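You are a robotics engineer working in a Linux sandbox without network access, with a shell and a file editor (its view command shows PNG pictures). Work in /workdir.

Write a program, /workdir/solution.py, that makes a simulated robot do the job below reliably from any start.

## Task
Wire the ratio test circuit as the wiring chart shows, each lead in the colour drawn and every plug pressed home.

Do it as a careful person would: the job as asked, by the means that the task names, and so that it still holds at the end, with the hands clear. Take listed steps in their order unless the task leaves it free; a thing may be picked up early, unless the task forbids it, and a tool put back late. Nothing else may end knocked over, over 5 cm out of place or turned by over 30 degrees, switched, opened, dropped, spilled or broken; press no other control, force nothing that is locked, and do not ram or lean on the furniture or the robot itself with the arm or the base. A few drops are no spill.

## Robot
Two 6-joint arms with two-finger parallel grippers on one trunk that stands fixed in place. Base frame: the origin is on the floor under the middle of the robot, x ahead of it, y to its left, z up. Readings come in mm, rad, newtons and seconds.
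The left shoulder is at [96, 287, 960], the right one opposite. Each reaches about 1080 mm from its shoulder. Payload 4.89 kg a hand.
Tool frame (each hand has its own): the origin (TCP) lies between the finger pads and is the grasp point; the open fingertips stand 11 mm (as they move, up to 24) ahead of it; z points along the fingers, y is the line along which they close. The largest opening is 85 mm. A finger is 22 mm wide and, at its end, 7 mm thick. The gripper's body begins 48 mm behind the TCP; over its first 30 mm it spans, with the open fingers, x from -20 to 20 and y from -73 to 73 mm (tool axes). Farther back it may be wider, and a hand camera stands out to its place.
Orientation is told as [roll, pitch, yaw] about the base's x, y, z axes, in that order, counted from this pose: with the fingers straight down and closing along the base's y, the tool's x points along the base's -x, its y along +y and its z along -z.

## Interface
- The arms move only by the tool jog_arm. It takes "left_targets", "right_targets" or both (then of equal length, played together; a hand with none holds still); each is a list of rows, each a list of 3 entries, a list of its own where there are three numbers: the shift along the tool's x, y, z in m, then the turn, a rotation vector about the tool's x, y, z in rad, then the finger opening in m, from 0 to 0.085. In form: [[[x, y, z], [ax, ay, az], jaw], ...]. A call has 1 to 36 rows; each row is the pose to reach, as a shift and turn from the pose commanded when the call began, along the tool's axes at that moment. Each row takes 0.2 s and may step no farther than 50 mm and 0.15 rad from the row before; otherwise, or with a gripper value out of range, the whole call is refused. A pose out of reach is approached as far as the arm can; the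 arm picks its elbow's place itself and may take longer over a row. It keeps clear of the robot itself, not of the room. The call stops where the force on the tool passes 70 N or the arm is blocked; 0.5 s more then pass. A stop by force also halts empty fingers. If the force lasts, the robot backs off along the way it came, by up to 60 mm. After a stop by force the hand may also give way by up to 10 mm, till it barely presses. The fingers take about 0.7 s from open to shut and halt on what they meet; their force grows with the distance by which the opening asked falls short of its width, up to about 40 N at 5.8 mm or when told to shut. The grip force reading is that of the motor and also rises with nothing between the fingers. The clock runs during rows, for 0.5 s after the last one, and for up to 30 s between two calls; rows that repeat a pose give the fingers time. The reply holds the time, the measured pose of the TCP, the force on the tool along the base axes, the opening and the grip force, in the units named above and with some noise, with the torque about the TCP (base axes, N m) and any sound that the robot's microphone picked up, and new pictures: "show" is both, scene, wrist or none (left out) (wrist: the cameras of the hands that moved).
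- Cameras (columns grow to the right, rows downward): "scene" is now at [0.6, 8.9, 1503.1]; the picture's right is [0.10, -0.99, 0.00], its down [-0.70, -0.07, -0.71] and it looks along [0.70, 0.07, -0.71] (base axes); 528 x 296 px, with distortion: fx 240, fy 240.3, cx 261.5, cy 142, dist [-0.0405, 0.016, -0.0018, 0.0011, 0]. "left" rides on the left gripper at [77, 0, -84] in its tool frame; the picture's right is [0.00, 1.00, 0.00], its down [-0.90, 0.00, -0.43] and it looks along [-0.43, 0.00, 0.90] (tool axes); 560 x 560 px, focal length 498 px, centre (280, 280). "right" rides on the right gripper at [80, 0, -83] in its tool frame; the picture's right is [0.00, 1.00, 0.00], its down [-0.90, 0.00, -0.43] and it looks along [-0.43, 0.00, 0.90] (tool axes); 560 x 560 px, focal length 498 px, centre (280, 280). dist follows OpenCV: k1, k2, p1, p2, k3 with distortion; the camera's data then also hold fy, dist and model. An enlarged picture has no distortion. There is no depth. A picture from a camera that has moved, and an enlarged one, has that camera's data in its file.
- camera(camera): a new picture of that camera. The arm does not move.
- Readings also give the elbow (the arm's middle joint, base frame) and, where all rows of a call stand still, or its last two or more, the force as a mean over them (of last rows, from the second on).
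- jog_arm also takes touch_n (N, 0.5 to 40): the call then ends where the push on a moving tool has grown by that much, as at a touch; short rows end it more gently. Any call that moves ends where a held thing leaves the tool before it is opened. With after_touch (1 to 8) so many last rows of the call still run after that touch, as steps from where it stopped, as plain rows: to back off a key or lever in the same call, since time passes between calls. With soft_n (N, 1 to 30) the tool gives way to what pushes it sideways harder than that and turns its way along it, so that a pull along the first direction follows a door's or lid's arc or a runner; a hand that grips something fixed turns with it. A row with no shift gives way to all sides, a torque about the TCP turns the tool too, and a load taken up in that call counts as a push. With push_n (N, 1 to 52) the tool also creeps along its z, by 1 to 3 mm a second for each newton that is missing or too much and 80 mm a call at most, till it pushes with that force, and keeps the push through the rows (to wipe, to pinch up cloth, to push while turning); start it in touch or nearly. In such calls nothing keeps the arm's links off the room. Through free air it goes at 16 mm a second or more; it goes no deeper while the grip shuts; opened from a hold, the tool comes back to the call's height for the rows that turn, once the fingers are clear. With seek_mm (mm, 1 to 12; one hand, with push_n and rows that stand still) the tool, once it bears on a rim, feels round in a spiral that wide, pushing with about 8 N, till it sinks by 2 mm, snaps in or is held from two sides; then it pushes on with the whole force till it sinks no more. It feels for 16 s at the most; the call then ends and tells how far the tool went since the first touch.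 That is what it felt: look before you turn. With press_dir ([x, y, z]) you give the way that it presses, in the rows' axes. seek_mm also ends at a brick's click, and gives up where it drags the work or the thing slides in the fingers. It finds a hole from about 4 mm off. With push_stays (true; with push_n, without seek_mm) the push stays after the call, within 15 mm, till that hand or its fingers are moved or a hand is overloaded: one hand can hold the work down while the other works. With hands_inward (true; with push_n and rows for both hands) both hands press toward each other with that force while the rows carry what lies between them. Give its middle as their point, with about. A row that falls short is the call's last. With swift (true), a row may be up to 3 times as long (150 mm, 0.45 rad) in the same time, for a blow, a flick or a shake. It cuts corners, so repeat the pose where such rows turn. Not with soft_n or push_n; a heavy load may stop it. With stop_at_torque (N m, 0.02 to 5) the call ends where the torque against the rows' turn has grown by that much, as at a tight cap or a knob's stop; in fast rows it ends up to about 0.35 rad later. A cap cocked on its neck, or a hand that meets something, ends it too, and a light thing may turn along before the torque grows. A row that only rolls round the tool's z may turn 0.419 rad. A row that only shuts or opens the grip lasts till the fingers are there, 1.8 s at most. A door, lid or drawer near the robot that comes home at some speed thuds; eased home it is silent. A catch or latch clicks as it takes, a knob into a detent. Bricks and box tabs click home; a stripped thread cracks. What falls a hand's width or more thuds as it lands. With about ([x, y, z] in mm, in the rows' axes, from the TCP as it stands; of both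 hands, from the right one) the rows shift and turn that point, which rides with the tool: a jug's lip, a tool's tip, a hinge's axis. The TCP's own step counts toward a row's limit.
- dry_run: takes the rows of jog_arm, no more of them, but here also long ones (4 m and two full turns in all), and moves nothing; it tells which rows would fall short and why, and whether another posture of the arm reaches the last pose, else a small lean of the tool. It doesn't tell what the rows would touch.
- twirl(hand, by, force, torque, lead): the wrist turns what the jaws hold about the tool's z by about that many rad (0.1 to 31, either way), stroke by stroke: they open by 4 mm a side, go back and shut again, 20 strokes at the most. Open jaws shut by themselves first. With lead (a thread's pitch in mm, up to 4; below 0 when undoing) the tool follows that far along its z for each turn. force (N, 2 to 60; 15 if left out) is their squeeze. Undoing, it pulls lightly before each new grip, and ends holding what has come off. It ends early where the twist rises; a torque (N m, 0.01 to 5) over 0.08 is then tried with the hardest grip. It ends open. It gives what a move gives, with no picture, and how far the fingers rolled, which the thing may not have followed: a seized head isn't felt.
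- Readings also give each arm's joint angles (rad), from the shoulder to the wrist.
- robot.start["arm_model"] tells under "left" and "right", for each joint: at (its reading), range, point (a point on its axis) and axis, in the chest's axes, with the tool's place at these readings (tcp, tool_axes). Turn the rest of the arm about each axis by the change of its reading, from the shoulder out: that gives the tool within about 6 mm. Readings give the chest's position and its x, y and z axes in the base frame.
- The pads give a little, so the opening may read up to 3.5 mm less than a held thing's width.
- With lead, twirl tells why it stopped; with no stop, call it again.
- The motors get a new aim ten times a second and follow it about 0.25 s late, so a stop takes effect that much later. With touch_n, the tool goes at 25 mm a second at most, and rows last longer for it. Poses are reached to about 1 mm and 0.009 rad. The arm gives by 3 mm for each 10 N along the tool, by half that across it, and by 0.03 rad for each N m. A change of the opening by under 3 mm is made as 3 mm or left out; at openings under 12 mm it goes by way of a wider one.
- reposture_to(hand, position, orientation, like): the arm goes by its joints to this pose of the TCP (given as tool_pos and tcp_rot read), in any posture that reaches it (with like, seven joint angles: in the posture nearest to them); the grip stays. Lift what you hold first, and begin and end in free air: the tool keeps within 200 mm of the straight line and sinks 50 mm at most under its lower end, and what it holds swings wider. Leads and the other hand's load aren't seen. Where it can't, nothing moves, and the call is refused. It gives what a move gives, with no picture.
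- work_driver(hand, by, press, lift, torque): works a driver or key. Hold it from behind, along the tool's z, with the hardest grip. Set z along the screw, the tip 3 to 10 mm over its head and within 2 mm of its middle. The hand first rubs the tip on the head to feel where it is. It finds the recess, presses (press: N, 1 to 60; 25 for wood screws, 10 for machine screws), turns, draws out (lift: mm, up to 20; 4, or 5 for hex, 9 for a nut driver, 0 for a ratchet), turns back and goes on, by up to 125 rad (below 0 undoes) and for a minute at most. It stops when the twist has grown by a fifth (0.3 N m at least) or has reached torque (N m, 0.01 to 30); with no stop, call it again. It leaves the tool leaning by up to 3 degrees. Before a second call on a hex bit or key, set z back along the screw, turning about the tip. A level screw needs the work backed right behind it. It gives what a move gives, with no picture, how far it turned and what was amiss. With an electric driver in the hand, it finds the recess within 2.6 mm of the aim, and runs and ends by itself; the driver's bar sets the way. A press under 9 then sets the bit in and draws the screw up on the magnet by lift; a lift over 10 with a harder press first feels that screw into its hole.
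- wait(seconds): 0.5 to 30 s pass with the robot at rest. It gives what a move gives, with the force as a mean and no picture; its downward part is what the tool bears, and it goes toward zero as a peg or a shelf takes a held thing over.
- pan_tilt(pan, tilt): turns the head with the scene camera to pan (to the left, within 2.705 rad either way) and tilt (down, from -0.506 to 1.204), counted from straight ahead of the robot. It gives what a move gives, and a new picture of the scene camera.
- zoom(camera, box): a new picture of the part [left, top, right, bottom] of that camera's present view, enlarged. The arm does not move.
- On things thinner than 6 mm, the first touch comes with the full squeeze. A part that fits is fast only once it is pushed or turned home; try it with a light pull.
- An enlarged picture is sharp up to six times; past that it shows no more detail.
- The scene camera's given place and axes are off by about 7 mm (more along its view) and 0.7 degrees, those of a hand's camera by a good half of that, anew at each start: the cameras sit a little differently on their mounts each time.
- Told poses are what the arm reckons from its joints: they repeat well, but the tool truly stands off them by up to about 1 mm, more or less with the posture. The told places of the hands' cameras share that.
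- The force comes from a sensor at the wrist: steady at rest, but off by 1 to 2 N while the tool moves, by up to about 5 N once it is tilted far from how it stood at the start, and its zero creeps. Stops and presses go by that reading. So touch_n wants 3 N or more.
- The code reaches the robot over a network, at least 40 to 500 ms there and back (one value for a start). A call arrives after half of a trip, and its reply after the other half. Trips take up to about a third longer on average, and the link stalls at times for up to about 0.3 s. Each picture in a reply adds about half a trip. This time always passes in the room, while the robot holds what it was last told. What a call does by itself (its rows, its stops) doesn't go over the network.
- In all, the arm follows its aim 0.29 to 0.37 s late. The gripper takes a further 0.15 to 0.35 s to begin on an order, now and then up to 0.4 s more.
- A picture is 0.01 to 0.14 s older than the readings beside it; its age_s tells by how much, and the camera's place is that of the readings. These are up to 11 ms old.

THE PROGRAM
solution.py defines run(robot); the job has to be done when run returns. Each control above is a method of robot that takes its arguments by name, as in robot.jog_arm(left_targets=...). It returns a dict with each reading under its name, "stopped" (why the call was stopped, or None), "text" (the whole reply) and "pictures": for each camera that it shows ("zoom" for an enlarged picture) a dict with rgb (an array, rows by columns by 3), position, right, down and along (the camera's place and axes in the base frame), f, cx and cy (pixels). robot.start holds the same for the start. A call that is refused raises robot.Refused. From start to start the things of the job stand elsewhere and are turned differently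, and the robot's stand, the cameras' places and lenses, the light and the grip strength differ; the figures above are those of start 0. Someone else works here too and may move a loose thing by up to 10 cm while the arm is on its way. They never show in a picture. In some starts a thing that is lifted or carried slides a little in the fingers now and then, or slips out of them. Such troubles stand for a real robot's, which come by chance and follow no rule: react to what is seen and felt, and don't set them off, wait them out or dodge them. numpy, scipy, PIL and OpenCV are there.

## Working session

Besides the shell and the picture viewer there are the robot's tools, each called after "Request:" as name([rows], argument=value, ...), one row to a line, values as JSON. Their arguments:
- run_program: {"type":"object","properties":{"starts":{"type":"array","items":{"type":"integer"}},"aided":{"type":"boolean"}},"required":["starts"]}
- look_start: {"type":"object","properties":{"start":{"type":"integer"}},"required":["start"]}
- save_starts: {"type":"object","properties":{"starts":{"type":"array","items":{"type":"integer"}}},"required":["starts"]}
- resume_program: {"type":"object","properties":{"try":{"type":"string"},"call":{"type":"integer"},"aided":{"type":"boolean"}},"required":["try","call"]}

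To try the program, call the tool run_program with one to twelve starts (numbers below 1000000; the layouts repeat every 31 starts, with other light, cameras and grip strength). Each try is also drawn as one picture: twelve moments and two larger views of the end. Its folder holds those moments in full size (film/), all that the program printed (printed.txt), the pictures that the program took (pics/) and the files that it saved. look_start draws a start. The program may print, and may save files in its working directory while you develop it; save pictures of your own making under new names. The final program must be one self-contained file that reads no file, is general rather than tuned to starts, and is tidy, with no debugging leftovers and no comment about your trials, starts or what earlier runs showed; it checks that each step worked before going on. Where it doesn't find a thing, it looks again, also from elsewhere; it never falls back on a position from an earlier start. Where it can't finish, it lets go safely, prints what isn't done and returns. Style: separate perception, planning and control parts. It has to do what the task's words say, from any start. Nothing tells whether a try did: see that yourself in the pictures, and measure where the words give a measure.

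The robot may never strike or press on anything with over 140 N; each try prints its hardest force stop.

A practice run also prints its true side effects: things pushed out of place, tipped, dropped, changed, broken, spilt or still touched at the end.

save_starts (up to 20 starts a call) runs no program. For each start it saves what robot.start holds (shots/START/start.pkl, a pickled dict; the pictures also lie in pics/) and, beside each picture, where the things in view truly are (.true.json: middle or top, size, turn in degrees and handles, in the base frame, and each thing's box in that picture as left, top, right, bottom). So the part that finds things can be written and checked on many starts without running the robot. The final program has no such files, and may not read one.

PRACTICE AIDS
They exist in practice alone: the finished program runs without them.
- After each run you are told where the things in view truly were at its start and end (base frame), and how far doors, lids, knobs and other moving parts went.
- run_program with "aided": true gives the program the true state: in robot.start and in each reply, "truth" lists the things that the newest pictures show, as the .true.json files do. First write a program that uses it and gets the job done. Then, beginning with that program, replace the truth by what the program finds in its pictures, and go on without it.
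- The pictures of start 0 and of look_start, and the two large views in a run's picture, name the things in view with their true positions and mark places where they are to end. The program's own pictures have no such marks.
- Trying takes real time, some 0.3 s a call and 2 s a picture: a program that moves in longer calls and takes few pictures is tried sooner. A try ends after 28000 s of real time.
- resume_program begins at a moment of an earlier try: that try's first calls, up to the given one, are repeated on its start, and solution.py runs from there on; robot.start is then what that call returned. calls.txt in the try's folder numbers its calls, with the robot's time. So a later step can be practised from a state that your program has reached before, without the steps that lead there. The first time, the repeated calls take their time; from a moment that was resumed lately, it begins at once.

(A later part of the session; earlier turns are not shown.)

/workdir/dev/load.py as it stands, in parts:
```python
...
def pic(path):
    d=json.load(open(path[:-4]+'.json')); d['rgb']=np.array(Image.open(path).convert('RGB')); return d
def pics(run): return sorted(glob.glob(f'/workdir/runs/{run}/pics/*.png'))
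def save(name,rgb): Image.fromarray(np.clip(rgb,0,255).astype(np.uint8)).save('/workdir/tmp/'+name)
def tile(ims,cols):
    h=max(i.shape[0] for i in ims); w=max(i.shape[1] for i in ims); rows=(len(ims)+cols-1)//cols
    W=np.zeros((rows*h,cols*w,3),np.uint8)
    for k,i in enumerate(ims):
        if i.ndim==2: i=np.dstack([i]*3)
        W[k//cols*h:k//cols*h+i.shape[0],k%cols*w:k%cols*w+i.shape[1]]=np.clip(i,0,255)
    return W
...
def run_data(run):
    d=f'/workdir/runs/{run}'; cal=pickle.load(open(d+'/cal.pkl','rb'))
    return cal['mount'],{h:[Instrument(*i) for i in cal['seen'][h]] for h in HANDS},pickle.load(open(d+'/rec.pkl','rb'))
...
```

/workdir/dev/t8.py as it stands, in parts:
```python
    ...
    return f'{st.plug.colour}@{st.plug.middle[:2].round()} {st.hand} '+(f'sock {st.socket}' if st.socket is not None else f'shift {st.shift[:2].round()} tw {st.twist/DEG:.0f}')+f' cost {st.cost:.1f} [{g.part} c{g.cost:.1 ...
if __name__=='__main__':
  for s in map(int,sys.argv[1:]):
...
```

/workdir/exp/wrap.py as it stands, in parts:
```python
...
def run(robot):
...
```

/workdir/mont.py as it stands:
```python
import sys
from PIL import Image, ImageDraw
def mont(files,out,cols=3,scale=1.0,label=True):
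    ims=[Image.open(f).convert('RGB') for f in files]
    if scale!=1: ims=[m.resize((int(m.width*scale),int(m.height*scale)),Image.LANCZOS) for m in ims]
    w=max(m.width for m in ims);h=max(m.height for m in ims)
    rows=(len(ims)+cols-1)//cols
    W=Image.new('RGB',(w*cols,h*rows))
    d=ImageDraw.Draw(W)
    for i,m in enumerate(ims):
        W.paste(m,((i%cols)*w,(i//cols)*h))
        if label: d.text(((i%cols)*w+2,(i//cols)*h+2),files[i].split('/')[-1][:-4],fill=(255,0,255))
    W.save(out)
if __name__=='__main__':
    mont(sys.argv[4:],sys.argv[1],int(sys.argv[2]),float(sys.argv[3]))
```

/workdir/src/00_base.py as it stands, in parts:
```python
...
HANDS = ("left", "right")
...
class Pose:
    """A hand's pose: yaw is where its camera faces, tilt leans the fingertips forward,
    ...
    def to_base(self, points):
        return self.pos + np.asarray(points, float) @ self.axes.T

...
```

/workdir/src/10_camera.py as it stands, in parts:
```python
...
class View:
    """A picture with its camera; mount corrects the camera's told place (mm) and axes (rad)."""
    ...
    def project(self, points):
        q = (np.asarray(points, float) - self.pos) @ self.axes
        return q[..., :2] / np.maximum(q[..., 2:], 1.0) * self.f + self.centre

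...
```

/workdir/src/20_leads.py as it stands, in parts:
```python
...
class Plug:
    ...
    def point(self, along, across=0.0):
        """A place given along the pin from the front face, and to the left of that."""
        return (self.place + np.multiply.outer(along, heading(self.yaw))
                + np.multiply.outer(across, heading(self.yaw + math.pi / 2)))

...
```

```bash
cd /workdir && ls runs | tail -4 && cat runs/009_start0/log.txt | cut -c1-190
```

```text
008_start3
008_start5
009_start0
009_start3
[27 t27 p18] STEP 0 red@[814. 342.] left shift [-28. -48.] tw 0 cost 14.5 [cord c1.6 x-69 arc30 o16 t4 r0 y-61 z24 sl0] 0.9s n 0 16 {'red': 78, 'yel': 75}
[29 t35 p19]    again red@[814. 342.] left shift [-28. -48.] tw 0 cost 14.5 [cord c1.6 x-69 arc30 o16 t4 r0 y-65 z24 sl0]
[32 t44 p19]    STOP stopped in row 9 (left hand): the force on the tool changed by as much as was asked; the commanded pose now lies on the row's line, as far along as the tool got [(array(
[34 t48 p19]    grip 0.0 -> 2.7
[42 t66 p21] STEP 1 red@[788. 294.] left sock 0 cost 3.0 [body c0.0 x-18 arc0 o24 t10 r0 y-67 z26 sl0] 0.1s n 0 16 {}
[44 t71 p22]    again red@[787. 294.] left sock 0 cost 3.0 [body c0.0 x-18 arc0 o24 t10 r0 y-66 z26 sl0]
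[48 t82 p22]    grip 0.0 -> 12.8
[51 t96 p23]    hold [-16.1  -0.6  22.5] tilt 13.9 cl 0.75 exp [-17.7  -0.   23.6]
[51 t96 p23]    ring [-0.   0.1  0.1]
[53 t101 p23]    enter True [-0.5 -1.   1.8]
[55 t105 p23]    home True [-14.7  -2.4   4.4] 17.6
[57 t108 p23] >> red plug: seated in socket 1
[61 t112 p25] STEP 2 red@[806. 373.] left sock 4 cost 0.7 [body c0.7 x-21 arc0 o24 t10 r0 y-57 z26 sl0] 0.0s n 1 16 {}
[63 t116 p26]    again red@[805. 374.] left sock 4 cost 0.7 [body c2.0 x-18 arc0 o24 t10 r0 y-48 z26 sl0]
[67 t126 p26]    grip 0.0 -> 13.3
[70 t138 p27]    hold [-17.4  -0.8  23.6] tilt 10.0 cl 0.71 exp [-17.5  -0.   23.6]
[70 t138 p27]    ring [-0.   0.2 -0.4]
[72 t143 p27]    enter True [-2.6 -1.1  0.3]
[73 t145 p27]    home True [-15.9  -1.2   4.6] 16.5
[75 t148 p27] >> red plug: seated in socket 5
[79 t153 p29] STEP 3 blue@[781.   7.] left sock 6 cost 3.0 [body c0.0 x-18 arc0 o24 t10 r0 y-61 z26 sl0] 0.0s n 2 16 {}
[81 t159 p30]    again blue@[780.   7.] left sock 6 cost 3.0 [body c0.0 x-18 arc0 o24 t10 r0 y-63 z26 sl0]
[85 t169 p30]    grip 0.0 -> 13.3
[88 t183 p31]    hold [-16.2  -0.6  23.2] tilt 10.0 cl 0.74 exp [-17.7   0.   23.6]
[88 t183 p31]    ring [-0.   0.4  0.1]
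[90 t188 p31]    enter True [-2.3  0.2  0. ]
[93 t193 p31]    home True [-20.8   3.2   3.2] 18.2
[95 t196 p31] >> blue plug: seated in socket 7
[99 t202 p33] STEP 4 blue@[776. 101.] left sock 2 cost 0.0 [body c0.0 x-18 arc0 o24 t10 r0 y-74 z26 sl0] 0.0s n 3 16 {}
[101 t208 p34]    again blue@[776. 102.] left sock 2 cost 0.0 [body c0.0 x-18 arc0 o24 t10 r0 y-74 z26 sl0]
[105 t218 p34]    grip 0.0 -> 12.8
[108 t237 p35]    hold [-17.6   0.   22. ] tilt 7.0 cl 0.73 exp [-17.7  -0.   23.6]
[108 t237 p35]    ring [-0.   0.4  0.2]
[110 t242 p35]    enter True [-2.3 -0.6  0.3]
[112 t246 p35]    home True [-15.4   0.4   4.2] 18.0
[114 t249 p35] >> blue plug: seated in socket 3
[118 t254 p37] STEP 5 yellow@[ 807. -104.] right sock 14 cost 2.7 [body c2.7 x-21 arc0 o20 t10 r-6 y70 z28 sl0] 0.0s n 4 16 {}
[120 t260 p38]    again yellow@[ 807. -104.] right sock 14 cost 2.7 [body c2.7 x-21 arc0 o20 t10 r-6 y70 z28 sl0]
[124 t271 p38]    grip 0.0 -> 13.6
[127 t283 p39]    hold [-20.6  -0.6  26.5] tilt 9.6 cl 0.62 exp [-20.7   0.   26. ]
[127 t283 p39]    ring [-0.  -0.2  0.2]
[129 t288 p39]    enter True [-2.4 -2.5  0.6]
[132 t293 p39]    home True [-16.5  -1.7   2.6] 18.9
[134 t296 p39] >> yellow plug: seated in socket 15
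[138 t300 p41] STEP 6 yellow@[ 757. -125.] right sock 12 cost 0.0 [body c0.0 x-18 arc0 o24 t10 r0 y64 z26 sl0] 0.0s n 5 16 {}
[140 t306 p42]    again yellow@[ 757. -125.] right sock 12 cost 0.0 [body c0.0 x-18 arc0 o24 t10 r0 y66 z26 sl0]
[144 t315 p42]    grip 0.0 -> 13.3
[147 t324 p43]    hold [-18.7  -0.1  24.1] tilt 9.7 cl 0.70 exp [-17.7   0.   23.6]
[147 t324 p43]    ring [-0.  -0.1  0.1]
[149 t329 p43]    enter True [-2.2 -0.6 -0.2]
[151 t333 p43]    home True [-15.5  -1.2   1.9] 17.4
[153 t336 p43] >> yellow plug: seated in socket 13
[157 t340 p45] STEP 7 yellow@[673. 107.] left sock 7 cost 0.0 [body c0.0 x-18 arc0 o24 t10 r0 y106 z26 sl0] 0.0s n 6 16 {}
[159 t346 p46]    again yellow@[673. 106.] left sock 7 cost 0.0 [body c0.0 x-18 arc0 o24 t10 r0 y106 z26 sl0]
[163 t357 p46]    grip 0.0 -> 12.8
[166 t369 p47]    hold [-18.   -0.2  23.1] tilt 9.7 cl 0.68 exp [-17.7  -0.   23.6]
[166 t369 p47]    ring [-0.   0.2 -0.2]
[168 t374 p47]    enter True [-2.7  0.2  0.3]
[169 t376 p47]    home True [-15.7   3.3   3.4] 16.2
[171 t379 p47] >> yellow plug: seated in socket 8
[175 t384 p49] STEP 8 yellow@[816. 189.] left shift [-100.   57.] tw 0 cost 16.6 [cord c1.4 x-129 arc90 o16 t4 r0 y42 z24 sl0] 0.8s n 7 16 {}
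[177 t391 p50]    again yellow@[816. 189.] left shift [-100.   57.] tw 0 cost 16.6 [cord c1.2 x-129 arc90 o16 t4 r0 y42 z24 sl0]
[180 t398 p50]    STOP stopped in row 9 (left hand): the force on the tool changed by as much as was asked; the commanded pose now lies on the row's line, as far along as the tool got [(arra
[182 t401 p50]    grip 0.0 -> 2.7
[190 t420 p52] STEP 9 yellow@[762. 136.] left sock 11 cost 0.0 [body c0.0 x-18 arc0 o24 t10 r0 y-24 z26 sl0] 0.0s n 7 16 {}
[192 t427 p53]    again yellow@[761. 136.] left sock 11 cost 0.0 [body c4.1 x-18 arc0 o24 t10 r0 y-27 z29 sl0]
[196 t436 p53]    grip 0.0 -> 12.8
[199 t451 p54]    hold [-32.5  -0.1  25.2] tilt -10.5 cl 0.49 exp [-17.7  -0.   26.8]
[202 t460 p54] >> yellow plug: it can't be made out between the fingers
[207 t466 p56] STEP 10 yellow@[791. -10.] right sock 11 cost 0.0 [body c0.0 x-18 arc0 o24 t10 r0 y-30 z26 sl0] 0.0s n 7 16 {}
[209 t472 p57]    again yellow@[791.  -8.] right sock 11 cost 0.0 [body c0.0 x-18 arc0 o24 t10 r0 y-30 z26 sl0]
[213 t481 p57]    grip 0.0 -> 12.8
[216 t491 p58]    hold [-19.1  -0.4  24.6] tilt 9.7 cl 0.67 exp [-17.7  -0.   23.6]
[216 t491 p58]    ring [-0.  -0.1  0.1]
[218 t496 p58]    enter True [-0.2  0.2 -0.3]
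[220 t500 p58]    home True [-15.5  -0.9   1.2] 17.4
[222 t503 p58] >> yellow plug: seated in socket 12
[226 t507 p60] STEP 11 blue@[696. 344.] left shift [-39.  10.] tw 0 cost 13.4 [cord c1.8 x-71 arc30 o16 t4 r0 y75 z24 sl0] 1.6s n 8 16 {}
[228 t514 p61]    again blue@[696. 344.] left shift [-39.  10.] tw 0 cost 13.4 [cord c1.8 x-71 arc30 o16 t4 r0 y75 z24 sl0]
[231 t522 p61]    STOP stopped in row 9 (left hand): the force on the tool changed by as much as was asked; the commanded pose now lies on the row's line, as far along as the tool got [(arra
[233 t525 p61]    grip 0.0 -> 3.2
[241 t542 p63] STEP 12 blue@[658. 354.] left sock 1 cost 0.0 [body c0.0 x-18 arc0 o24 t10 r0 y-105 z26 sl0] 0.0s n 8 16 {}
[243 t547 p64]    again blue@[658. 354.] left sock 1 cost 0.0 [body c0.0 x-18 arc0 o24 t10 r0 y-105 z26 sl0]
[247 t557 p64]    grip 0.0 -> 12.8
[250 t570 p65]    hold [-16.3  -0.5  22.7] tilt 10.2 cl 0.74 exp [-17.7  -0.   23.6]
[250 t570 p65]    ring [-0.   0.2  0.1]
[252 t575 p65]    enter True [-2.7  0.1 -0.3]
[254 t579 p65]    home True [-19.5  -1.    4. ] 17.6
[256 t582 p65] >> blue plug: seated in socket 2
[260 t587 p67] STEP 13 blue@[729. 330.] left sock 5 cost 0.0 [body c0.0 x-18 arc0 o24 t10 r0 y-90 z26 sl0] 0.0s n 9 16 {}
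[262 t593 p68]    again blue@[729. 330.] left sock 5 cost 0.0 [body c0.0 x-18 arc0 o24 t10 r0 y-92 z26 sl0]
[266 t604 p68]    grip 0.0 -> 13.3
[269 t617 p69]    hold [-16.8  -0.5  23. ] tilt 10.3 cl 0.72 exp [-17.7   0.   23.6]
[269 t617 p69]    ring [-0.   0.5  0.1]
[271 t622 p69]    enter True [-1.8  0.  -1. ]
[273 t626 p69]    home True [-15.7   0.7   3.6] 17.9
[275 t629 p69] >> blue plug: seated in socket 6
[279 t634 p71] STEP 14 red@[ 698. -134.] right shift [28. 48.] tw 0 cost 17.0 [cord c3.6 x-70 arc30 o12 t4 r0 y87 z25 sl0] 2.1s n 10 16 {}
[281 t641 p72] >> red plug: there is no room for the fingers
[284 t643 p74] STEP 15 red@[ 698. -135.] right shift [ -34. -126.] tw 0 cost 19.4 [cord c2.0 x-130 arc90 o16 t4 r0 y85 z24 sl0] 2.1s n 10 16 {}
[286 t649 p75]    again red@[ 698. -135.] right shift [ -34. -126.] tw 0 cost 19.4 [cord c2.1 x-130 arc90 o16 t4 r0 y90 z24 sl0]
[289 t658 p75]    STOP stopped in row 9 (right hand): the force on the tool changed by as much as was asked; the commanded pose now lies on the row's line, as far along as the tool got [(arr
[291 t661 p75]    grip 0.0 -> 2.4
[294 t675 p75]    STOP stopped in row 5 (right hand): the force on the tool changed by as much as was asked; the commanded pose now lies on the row's line, as far along as the tool got [(arr
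[299 t682 p77] STEP 16 green@[636. -38.] left sock 8 cost 0.0 [body c0.0 x-18 arc0 o24 t10 r0 y92 z26 sl0] 0.0s n 10 16 {}
[301 t686 p78]    again green@[635. -39.] left sock 8 cost 0.0 [body c0.0 x-18 arc0 o24 t10 r0 y93 z26 sl0]
[305 t697 p78]    grip 0.0 -> 12.8
[308 t712 p79]    hold [-17.5  -0.2  22.8] tilt 9.8 cl 0.70 exp [-17.7   0.   23.6]
[308 t712 p79]    ring [-0.   0.4  0.1]
[310 t717 p79]    enter True [-1.9  0.2 -0.6]
[313 t722 p79]    home True [-21.6   4.5   3. ] 17.8
[315 t726 p79] >> green plug: seated in socket 9
[319 t731 p81] STEP 17 green@[704. -33.] right sock 15 cost 0.2 [body c0.2 x-18 arc0 o24 t10 r0 y30 z26 sl0] 0.0s n 11 16 {}
[321 t735 p82]    again green@[704. -34.] right sock 15 cost 0.2 [body c0.0 x-18 arc0 o24 t10 r0 y30 z26 sl0]
[325 t745 p82]    grip 0.0 -> 13.3
[328 t762 p83]    hold [-18.4  -0.6  23.3] tilt 9.9 cl 0.68 exp [-17.7   0.   23.6]
[328 t762 p83]    ring [-0.  -0.2  0.2]
[330 t767 p83]    enter True [-1.2 -1.9  0.5]
[333 t772 p83]    home True [-21.5  -1.3   3.9] 18.6
[335 t776 p83] >> green plug: seated in socket 16
[339 t780 p85] STEP 18 red@[ 677. -262.] right sock 13 cost 6.8 [body c3.8 x-21 arc0 o24 t10 r0 y85 z29 sl0] 0.1s n 12 16 {}
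[341 t784 p86] >> red plug: it is no longer there
[344 t788 p88] STEP 19 red@[ 676. -263.] right sock 13 cost 14.3 [body c11.3 x-21 arc0 o24 t10 r0 y78 z29 sl0] 0.1s n 12 16 {}
[346 t792 p89]    again red@[ 676. -263.] right sock 13 cost 14.3 [body c11.8 x-21 arc0 o24 t10 r0 y79 z29 sl0]
[350 t802 p89]    grip 0.0 -> 13.9
[353 t816 p90]    hold [-22.3   2.1  26.1] tilt 11.5 cl 0.51 exp [-20.7  -0.   27.3]
[356 t824 p90]    STOP stopped in row 5 (right hand): the force on the tool changed by as much as was asked; the commanded pose now lies on the row's line, as far along as the tool got [(arr
[356 t824 p90] >> red plug: it can't be made out between the fingers
[357 t824 p90]    STOP stopped in row 2 (right hand): the force on the tool changed by as much as was asked; the commanded pose now lies on the row's line, as far along as the tool got [(arr
[362 t830 p92] STEP 20 red@[ 817. -176.] right shift [-92.  92.] tw 0 cost 15.2 [cord c1.1 x-78 arc40 o16 t4 r0 y5 z24 sl0] 1.0s n 12 16 {}
[364 t835 p93]    again red@[ 817. -176.] right shift [-92.  92.] tw 0 cost 15.2 [cord c0.8 x-78 arc40 o16 t4 r0 y5 z24 sl0]
[367 t842 p93]    STOP stopped in row 9 (right hand): the force on the tool changed by as much as was asked; the commanded pose now lies on the row's line, as far along as the tool got [(arr
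[369 t845 p93]    grip 0.0 -> 4.8
[377 t865 p95] STEP 21 red@[741. -59.] left sock 9 cost 3.0 [body c0.0 x-18 arc0 o24 t10 r0 y21 z26 sl0] 0.0s n 12 16 {}
[379 t870 p96]    again red@[741. -60.] left sock 9 cost 3.0 [body c1.0 x-18 arc0 o20 t10 r0 y20 z26 sl0]
[383 t879 p96]    grip 0.0 -> 13.3
[386 t891 p97]    hold [-17.8  -0.2  23.8] tilt 9.7 cl 0.75 exp [-17.7  -0.   23.7]
[386 t891 p97]    ring [-0.   0.2 -0.2]
[388 t896 p97]    enter True [-2.7  0.3 -1.1]
[390 t900 p97]    home True [-16.5   3.5   0.6] 18.1
[392 t903 p97] >> red plug: seated in socket 10
[396 t908 p99] STEP 22 red@[736. -75.] right sock 13 cost 0.0 [body c0.0 x-18 arc0 o24 t10 r0 y-66 z26 sl0] 0.0s n 13 16 {}
[398 t912 p100]    again red@[737. -75.] right sock 13 cost 0.0 [body c0.0 x-18 arc0 o24 t10 r0 y-66 z26 sl0]
[402 t922 p100]    grip 0.0 -> 12.8
[405 t932 p101]    hold [-17.5   0.   23.5] tilt 11.0 cl 0.74 exp [-17.7  -0.   23.6]
[405 t932 p101]    ring [0.  0.2 0.1]
[407 t937 p101]    enter True [-1.6 -1.1 -0.4]
[410 t943 p101]    home True [-22.9  -4.5   4.8] 18.2
[412 t946 p101] >> red plug: seated in socket 14
[416 t950 p103] STEP 23 black@[604. 192.] left sock 3 cost 0.0 [body c0.0 x-18 arc0 o24 t10 r0 y-69 z26 sl0] 0.0s n 14 16 {}
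[418 t953 p104]    again black@[604. 192.] left sock 3 cost 0.0 [body c0.0 x-18 arc0 o24 t10 r0 y-69 z26 sl0]
[422 t963 p104]    grip 0.0 -> 12.8
[425 t980 p105]    hold [-17.1  -0.4  23.2] tilt 10.2 cl 0.74 exp [-17.7   0.   23.6]
[425 t980 p105]    ring [-0.   0.2  0.1]
[427 t985 p105]    enter True [-2.8 -0.5 -0.5]
[429 t989 p105]    home True [-15.9  -0.6   0.9] 17.7
[431 t992 p105] >> black plug: seated in socket 4
[435 t997 p107] STEP 24 black@[648. 205.] left sock 10 cost 0.0 [body c0.0 x-18 arc0 o24 t10 r0 y-80 z26 sl0] 0.0s n 15 16 {}
[437 t1001 p108]    again black@[648. 207.] left sock 10 cost 0.0 [body c0.0 x-18 arc0 o24 t10 r0 y-81 z26 sl0]
[441 t1012 p108]    grip 0.0 -> 12.8
[444 t1030 p109]    hold [-17.7  -0.2  23.4] tilt 10.2 cl 0.74 exp [-17.7  -0.   23.6]
[444 t1030 p109]    ring [ 0.   0.2 -0.1]
[446 t1035 p109]    enter True [-4.3  0.3  1.2]
[448 t1039 p109]    home True [-18.5   6.    4. ] 17.1
[450 t1042 p109] >> black plug: seated in socket 11
[455 t1050 p111] END
```

View /workdir/runs/009_start0/film.png

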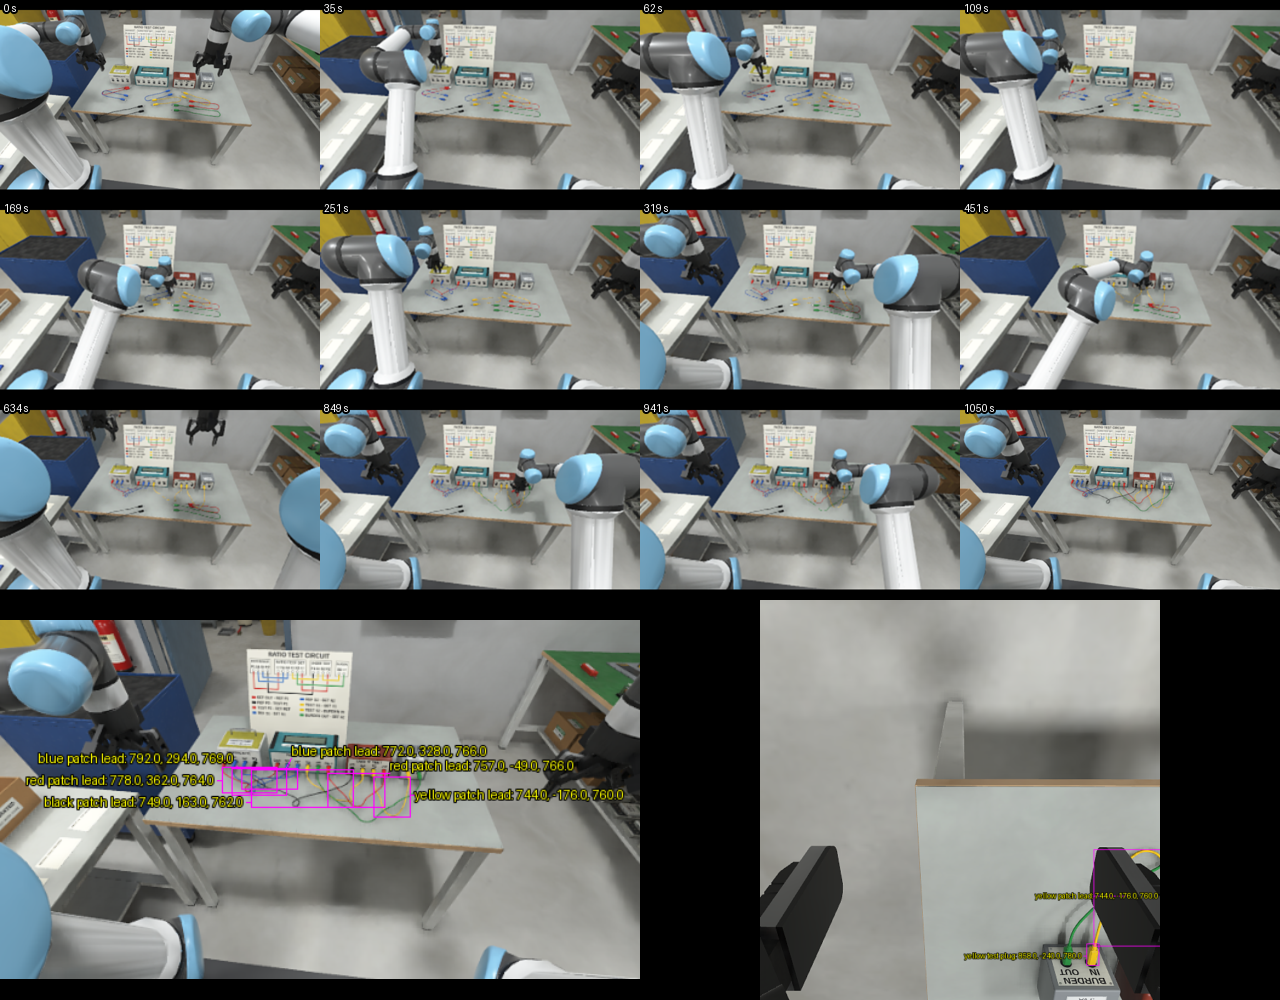

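```bash
cd /workdir && grep -v -E "ring|enter True|home True|seated in|grip 0.0 -> 1[23]|again|force on the tool changed" runs/009_start3/log.txt | cut -c1-170; A=$(ls runs/009_start0/pics/*.png | tail -2); B=$(ls runs/009_start3/pics/*.png | tail -2); python3 mont.py tmp/a.png 2 1.2 $A $B
```

```text
[27 t28 p18] STEP 0 red@[787. 247.] left sock 0 cost 3.0 [body c0.0 x-18 arc0 o24 t10 r0 y-106 z27 sl0] 0.1s n 0 16 {'yel': 78}
[36 t62 p20]    hold [-17.1  -0.4  24.3] tilt 10.0 cl 0.72 exp [-17.7  -0.   23.6]
[46 t78 p22] STEP 1 red@[793. 338.] left sock 4 cost 0.0 [body c0.0 x-18 arc0 o24 t10 r0 y-75 z27 sl0] 0.0s n 1 16 {}
[55 t105 p24]    hold [-16.6  -0.3  24.2] tilt 9.9 cl 0.73 exp [-17.7  -0.   23.6]
[65 t122 p26] STEP 2 blue@[784.  -4.] left sock 6 cost 3.0 [body c0.0 x-18 arc0 o24 t10 r0 y-75 z27 sl0] 0.1s n 2 16 {}
[74 t151 p28]    hold [-15.9  -0.3  24. ] tilt 10.0 cl 0.71 exp [-17.7   0.   23.6]
[84 t167 p30] STEP 3 blue@[800.  56.] left sock 2 cost 0.0 [body c0.0 x-18 arc0 o24 t10 r0 y-69 z27 sl0] 0.0s n 3 16 {}
[93 t200 p32]    hold [-15.7  -0.2  23.3] tilt 9.6 cl 0.71 exp [-17.7   0.   23.6]
[103 t216 p34] STEP 4 yellow@[ 779. -157.] right sock 14 cost 3.0 [body c0.0 x-18 arc0 o24 t10 r0 y84 z27 sl0] 0.1s n 4 16 {}
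[112 t244 p36]    hold [-17.   -0.2  22.9] tilt 10.3 cl 0.69 exp [-17.7   0.   23.6]
[122 t260 p38] STEP 5 yellow@[ 793. -220.] right sock 12 cost 0.0 [body c0.0 x-18 arc0 o24 t10 r0 y69 z27 sl0] 0.0s n 5 16 {}
[131 t286 p40]    hold [-17.6  -0.1  22.1] tilt 10.3 cl 0.69 exp [-17.7  -0.   23.6]
[142 t303 p42] STEP 6 yellow@[704. 111.] left sock 7 cost 1.7 [body c1.7 x-21 arc0 o20 t10 r0 y56 z27 sl0] 0.0s n 6 16 {}
[151 t329 p44]    hold [-21.3   0.   26.8] tilt 9.7 cl 0.67 exp [-20.7   0.   24.3]
[162 t346 p46] STEP 7 yellow@[766. 142.] right sock 11 cost 0.2 [body c0.0 x-18 arc0 o24 t10 r0 y64 z27 sl0] 0.0s n 7 16 {}
[171 t379 p48]    hold [-16.4  -0.1  22.2] tilt 10.7 cl 0.69 exp [-17.7  -0.   23.6]
[182 t397 p50] STEP 8 red@[ 686. -167.] right sock 9 cost 0.0 [body c0.0 x-18 arc0 o24 t10 r0 y75 z27 sl0] 0.0s n 8 16 {}
[191 t427 p52]    hold [-18.   -0.5  22.3] tilt 11.2 cl 0.69 exp [-17.7  -0.   23.6]
[201 t444 p54] STEP 9 red@[ 782. -162.] right sock 13 cost 9.3 [body c9.3 x-24 arc0 o27 t10 r0 y-26 z30 sl25] 0.3s n 9 16 {}
[210 t468 p56]    hold [-24.1  -0.2  27.3] tilt 9.7 cl 0.65 exp [-22.3  -0.   27.4]
[221 t486 p58] STEP 10 green@[606. -39.] left sock 8 cost 0.0 [body c0.0 x-18 arc0 o24 t10 r0 y93 z27 sl0] 0.1s n 10 16 {}
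[230 t516 p60]    hold [-17.2  -0.1  24.6] tilt 10.1 cl 0.68 exp [-17.7   0.   23.6]
[240 t532 p62] STEP 11 green@[712. -81.] right sock 15 cost 4.7 [body c4.7 x-18 arc0 o24 t10 r0 y90 z30 sl0] 0.0s n 11 16 {}
[248 t559 p63] >> green plug: it caught on something or slipped
[254 t568 p65] STEP 12 green@[ 754. -263.] right sock 15 cost 5.0 [body c5.0 x-18 arc0 o24 t10 r0 y-34 z30 sl0] 0.0s n 11 16 {}
[263 t591 p67]    hold [-17.9  -0.5  26.4] tilt 13.0 cl 0.56 exp [-17.7   0.   26.8]
[266 t599 p67] >> green plug: it can't be made out between the fingers
[271 t605 p69] STEP 13 green@[ 788. -341.] right sock 15 cost 0.0 [body c0.0 x-18 arc0 o24 t10 r0 y-38 z27 sl0] 0.0s n 11 16 {}
[280 t627 p71]    hold [-16.9  -0.4  22.3] tilt 10.5 cl 0.62 exp [-17.7   0.   23.6]
[290 t643 p73] STEP 14 blue@[645. 211.] left sock 1 cost 0.0 [body c0.0 x-18 arc0 o24 t10 r0 y-87 z27 sl0] 0.0s n 12 16 {}
[299 t673 p75]    hold [-16.4  -0.1  24.1] tilt 9.7 cl 0.72 exp [-17.7   0.   23.6]
[309 t690 p77] STEP 15 blue@[683. 258.] left sock 5 cost 0.0 [body c0.0 x-18 arc0 o24 t10 r0 y-111 z27 sl0] 0.0s n 13 16 {}
[318 t719 p79]    hold [-16.6   0.2  23.9] tilt 7.9 cl 0.71 exp [-17.7  -0.   23.6]
[328 t736 p81] STEP 16 black@[606.  66.] left sock 3 cost 0.0 [body c0.0 x-18 arc0 o24 t10 r0 y-64 z27 sl0] 0.0s n 14 16 {}
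[337 t768 p83]    hold [-17.   -0.1  25.4] tilt 10.6 cl 0.69 exp [-17.7  -0.   23.6]
[348 t786 p85] STEP 17 black@[653.  94.] left sock 10 cost 0.0 [body c0.0 x-18 arc0 o24 t10 r0 y-51 z27 sl0] 0.0s n 15 16 {}
[357 t817 p87]    hold [-16.8  -0.2  24.7] tilt 9.4 cl 0.70 exp [-17.7  -0.   23.6]
[369 t837 p89] END
```

View /workdir/tmp/a.png

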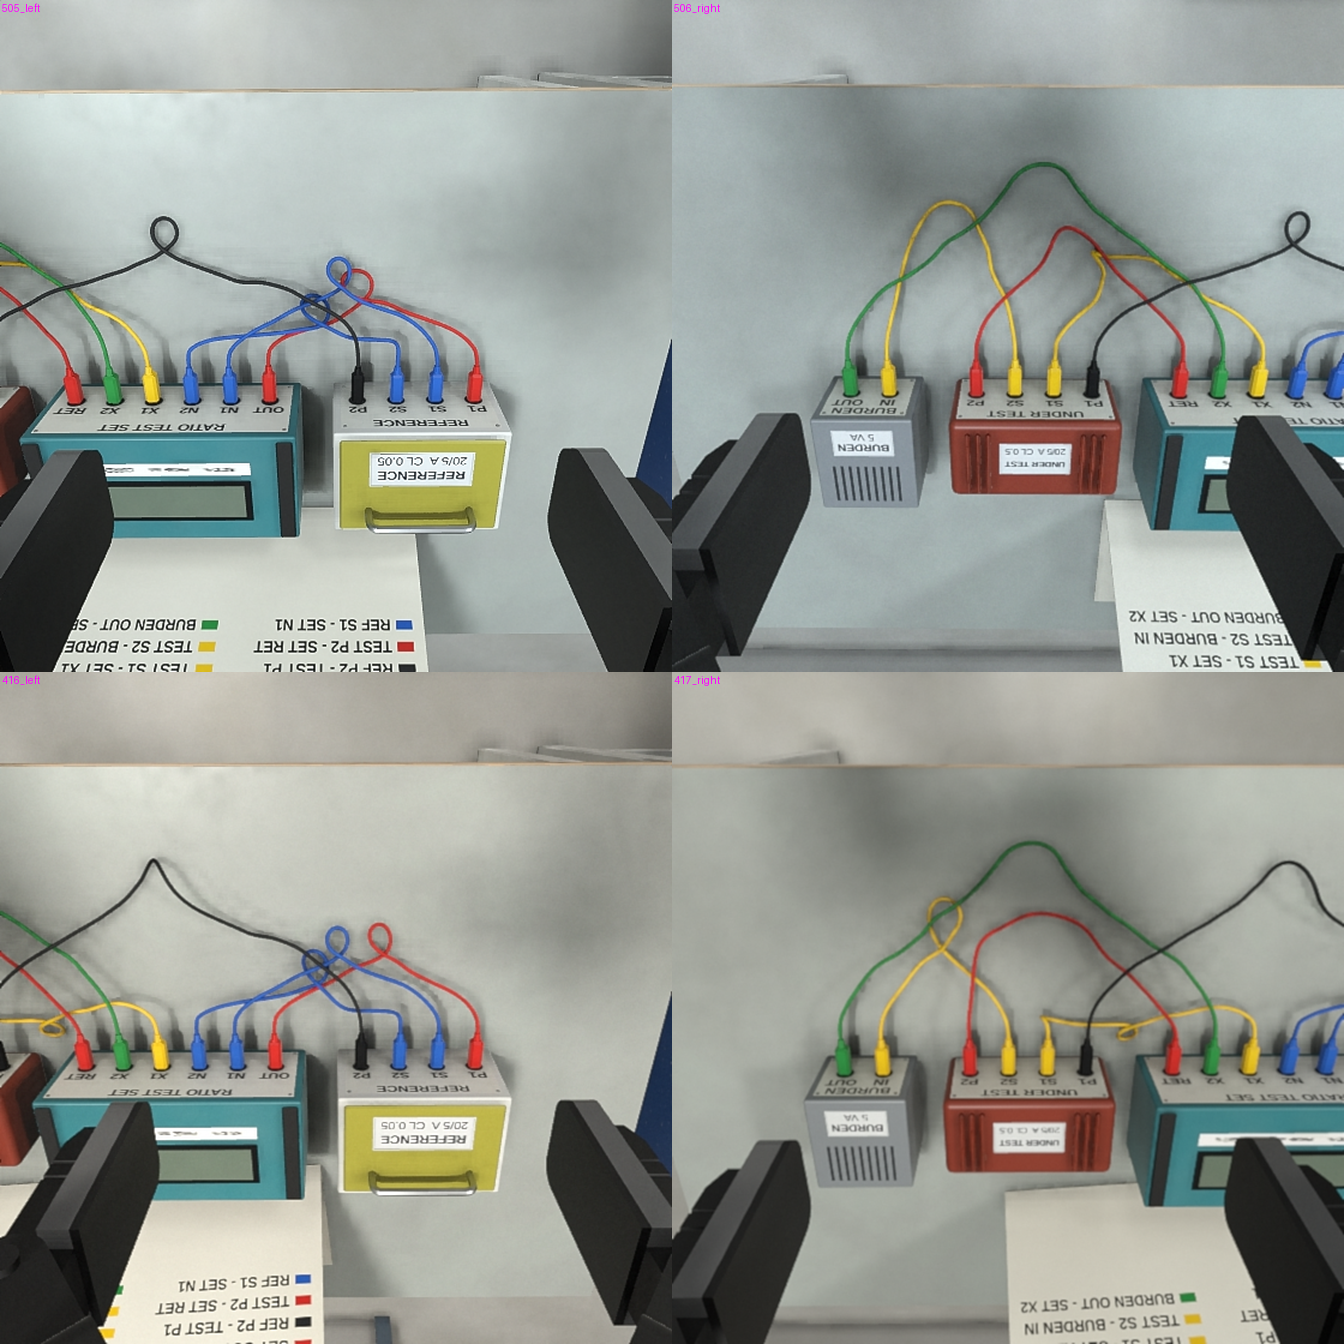

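```bash
cd /workdir && ls -la --time-style=full-iso runs/009_start0 | head -20; cat > dev/v.py <<'EOF'
"""v.py RUN [-c cols] [-z zoom] items: pN = picture N (1-based count), sN = survey of step N with overlay"""
from load import *
def states(run): return pickle.load(open(f'/workdir/runs/{run}/states.pkl','rb'))
def survey_image(run,k,z=1.0):
    S=states(run)[k]; mount,seen,rec=run_data(run); F=pics(run)[3:]; ims=[]
    for h,f in zip(HANDS,F[S['pic']-2:S['pic']]):
        v=View(pic(f),mount[h]); im=cv2.resize(v.rgb,None,fx=z,fy=z,interpolation=cv2.INTER_CUBIC)
        for n,(c,ps,w) in enumerate(S['leads']):
            for pl,yaw,sc,so in ps:
                p=Plug(c,pl,yaw,sc,so)
                if so is None:
                    q=np.round(v.project(p.point(22.0))*z).astype(int)
                    cv2.putText(im,str(n),(q[0]-4,q[1]+4),0,0.42,(200,0,200),1,cv2.LINE_AA)
                    cv2.circle(im,tuple(np.round(v.project(p.middle)*z).astype(int)),2,(255,255,255),-1)
        st=S['step']
        if st:
            P=Pose(*st['pose']); o=st['opening']/2
            for s in (1,-1):
                c=P.to_base([[x,s*y,24] for x,y in ((-11,o),(11,o),(11,o+7),(-11,o+7))])
                cv2.polylines(im,[np.round(v.project(c)*z*16).astype(np.int32)],True,(255,0,255),1,cv2.LINE_AA,4)
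            if st['shift'] is not None:
                a,b=np.round(v.project(np.array([st['place'],st['place']+st['shift']]))*z).astype(int)
                cv2.arrowedLine(im,tuple(a),tuple(b),(255,0,255),1,cv2.LINE_AA,0,0.1)
        im=im[int(40*z):int(370*z)][::-1,::-1] if False else im[int(40*z):int(370*z)]
        ims.append(im.copy())
    cv2.putText(ims[1],f's{k}',(3,14),0,0.5,(255,0,255),1)
    return ims[::-1]
if __name__=='__main__':
    a=sys.argv[1:]; cols=2; z=1.0; ims=[]; run=None
    while a:
        x=a.pop(0)
        if x=='-c': cols=int(a.pop(0))
        elif x=='-z': z=float(a.pop(0))
        elif '_start' in x: run=x
        elif x[0]=='s': ims+=survey_image(run,int(x[1:]),z)
        else:
            f=pics(run)[3:][int(x[1:])-1]; im=pic(f)['rgb']
            if 'zoom' in f: im=cv2.resize(im,(560,560*im.shape[0]//im.shape[1]),interpolation=cv2.INTER_AREA)
            else: im=im[:400]
            im=cv2.resize(im,None,fx=z,fy=z,interpolation=cv2.INTER_CUBIC if z>1 else cv2.INTER_AREA).copy(); cv2.putText(im,run[4:]+' '+x,(3,14),0,0.5,(255,0,255),1); ims.append(im)
    save('v.png',tile(ims,cols))
EOF
cd dev && python3 v.py 009_start0 -c 3 -z 0.8 p53 p54 p86 p89 p90 p93 009_start3 p63 p66 p67 && grep -n "STOP" ../runs/009_start3/log.txt ../runs/009_start0/log.txt | sed 's/the force on the tool changed by as much as was asked; the commanded pose now lies on the row.s line, as far along as the tool got/touch/' | cut -c1-220
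```

```text
total 2456
drwxr-xr-x  4 agent agent    4096 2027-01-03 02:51:19.792521797 +0000 .
drwxr-xr-x 24 agent agent    4096 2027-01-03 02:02:54.212652283 +0000 ..
-rw-r--r--  1 agent agent     721 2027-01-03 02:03:38.996773902 +0000 cal.pkl
-rw-r--r--  1 agent agent    8802 1970-01-01 00:00:00.000000000 +0000 calls.txt
drwxr-xr-x  2 agent agent    4096 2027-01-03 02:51:19.732521800 +0000 film
-rw-r--r--  1 agent agent 1345089 1970-01-01 00:00:00.000000000 +0000 film.png
-rw-r--r--  1 agent agent   13408 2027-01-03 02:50:43.692523418 +0000 log.txt
drwxr-xr-x  2 agent agent   12288 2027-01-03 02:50:40.906587372 +0000 pics
-rw-r--r--  1 agent agent     110 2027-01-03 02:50:43.692523418 +0000 printed.txt
-rw-r--r--  1 agent agent  963741 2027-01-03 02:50:43.692523418 +0000 rec.pkl
-rw-r--r--  1 agent agent   89149 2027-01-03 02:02:54.217897002 +0000 solution.py
-rw-r--r--  1 agent agent   46843 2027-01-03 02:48:13.096530181 +0000 states.pkl
../runs/009_start3/log.txt:92:[248 t559 p63]    STOP stopped in row 11 (right hand): touch [(array([ 751.7, -226.1,  835.1]), array([-0.1,  0.1, -0.4]), 13.1)]
../runs/009_start0/log.txt:3:[32 t44 p19]    STOP stopped in row 9 (left hand): touch [(array([791.5, 393.4, 764.9]), array([-0.4, -0.8,  1.3]), 15.6)]
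../runs/009_start0/log.txt:63:[180 t398 p50]    STOP stopped in row 9 (left hand): touch [(array([740.8, 102. , 764.7]), array([0.4, 1.3, 0.6]), 16.3)]
../runs/009_start0/log.txt:80:[231 t522 p61]    STOP stopped in row 9 (left hand): touch [(array([709.3, 395.3, 764.9]), array([ 0.3,  0.5, -0.2]), 16.0)]
../runs/009_start0/log.txt:102:[289 t658 p75]    STOP stopped in row 9 (right hand): touch [(array([ 692.3, -250.1,  764.9]), array([-0.3,  0.6,  1.7]), 16.0)]
../runs/009_start0/log.txt:104:[294 t675 p75]    STOP stopped in row 5 (right hand): touch [(array([ 659.5, -376.1,  768.2]), array([0.3, 0.1, 2.2]), 2.4)]
../runs/009_start0/log.txt:127:[356 t824 p90]    STOP stopped in row 5 (right hand): touch [(array([ 795.4, -172. ,  775.9]), array([1.4, 2.9, 3.5]), 13.9)]
../runs/009_start0/log.txt:129:[357 t824 p90]    STOP stopped in row 2 (right hand): touch [(array([ 795.5, -172. ,  775.9]), array([-0.9, -2.4,  2.3]), 13.9)]
../runs/009_start0/log.txt:132:[367 t842 p93]    STOP stopped in row 9 (right hand): touch [(array([ 752.6, -173.9,  764.8]), array([0.1, 0.2, 1.1]), 15.6)]
```

View /workdir/tmp/v.png

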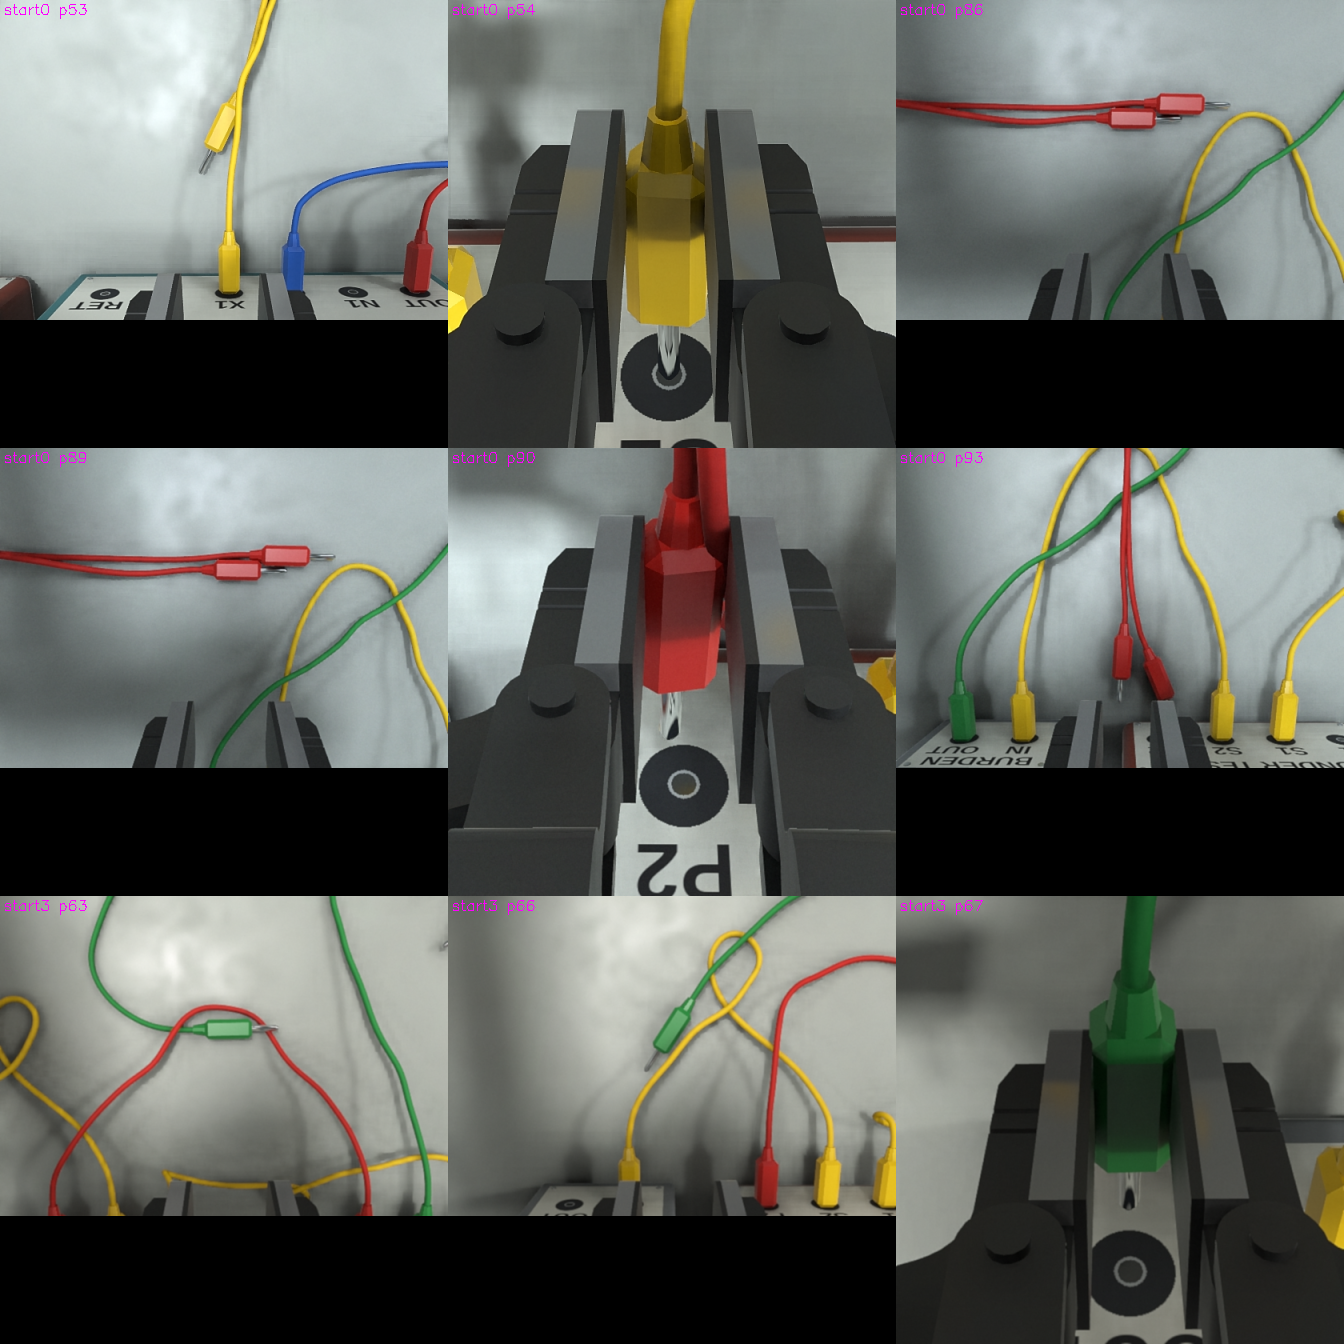

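```bash
cd /workdir/dev && python3 v.py 009_start0 -c 2 -z 1.2 s14 s16 s18 s20
```

```text
(no output)
```

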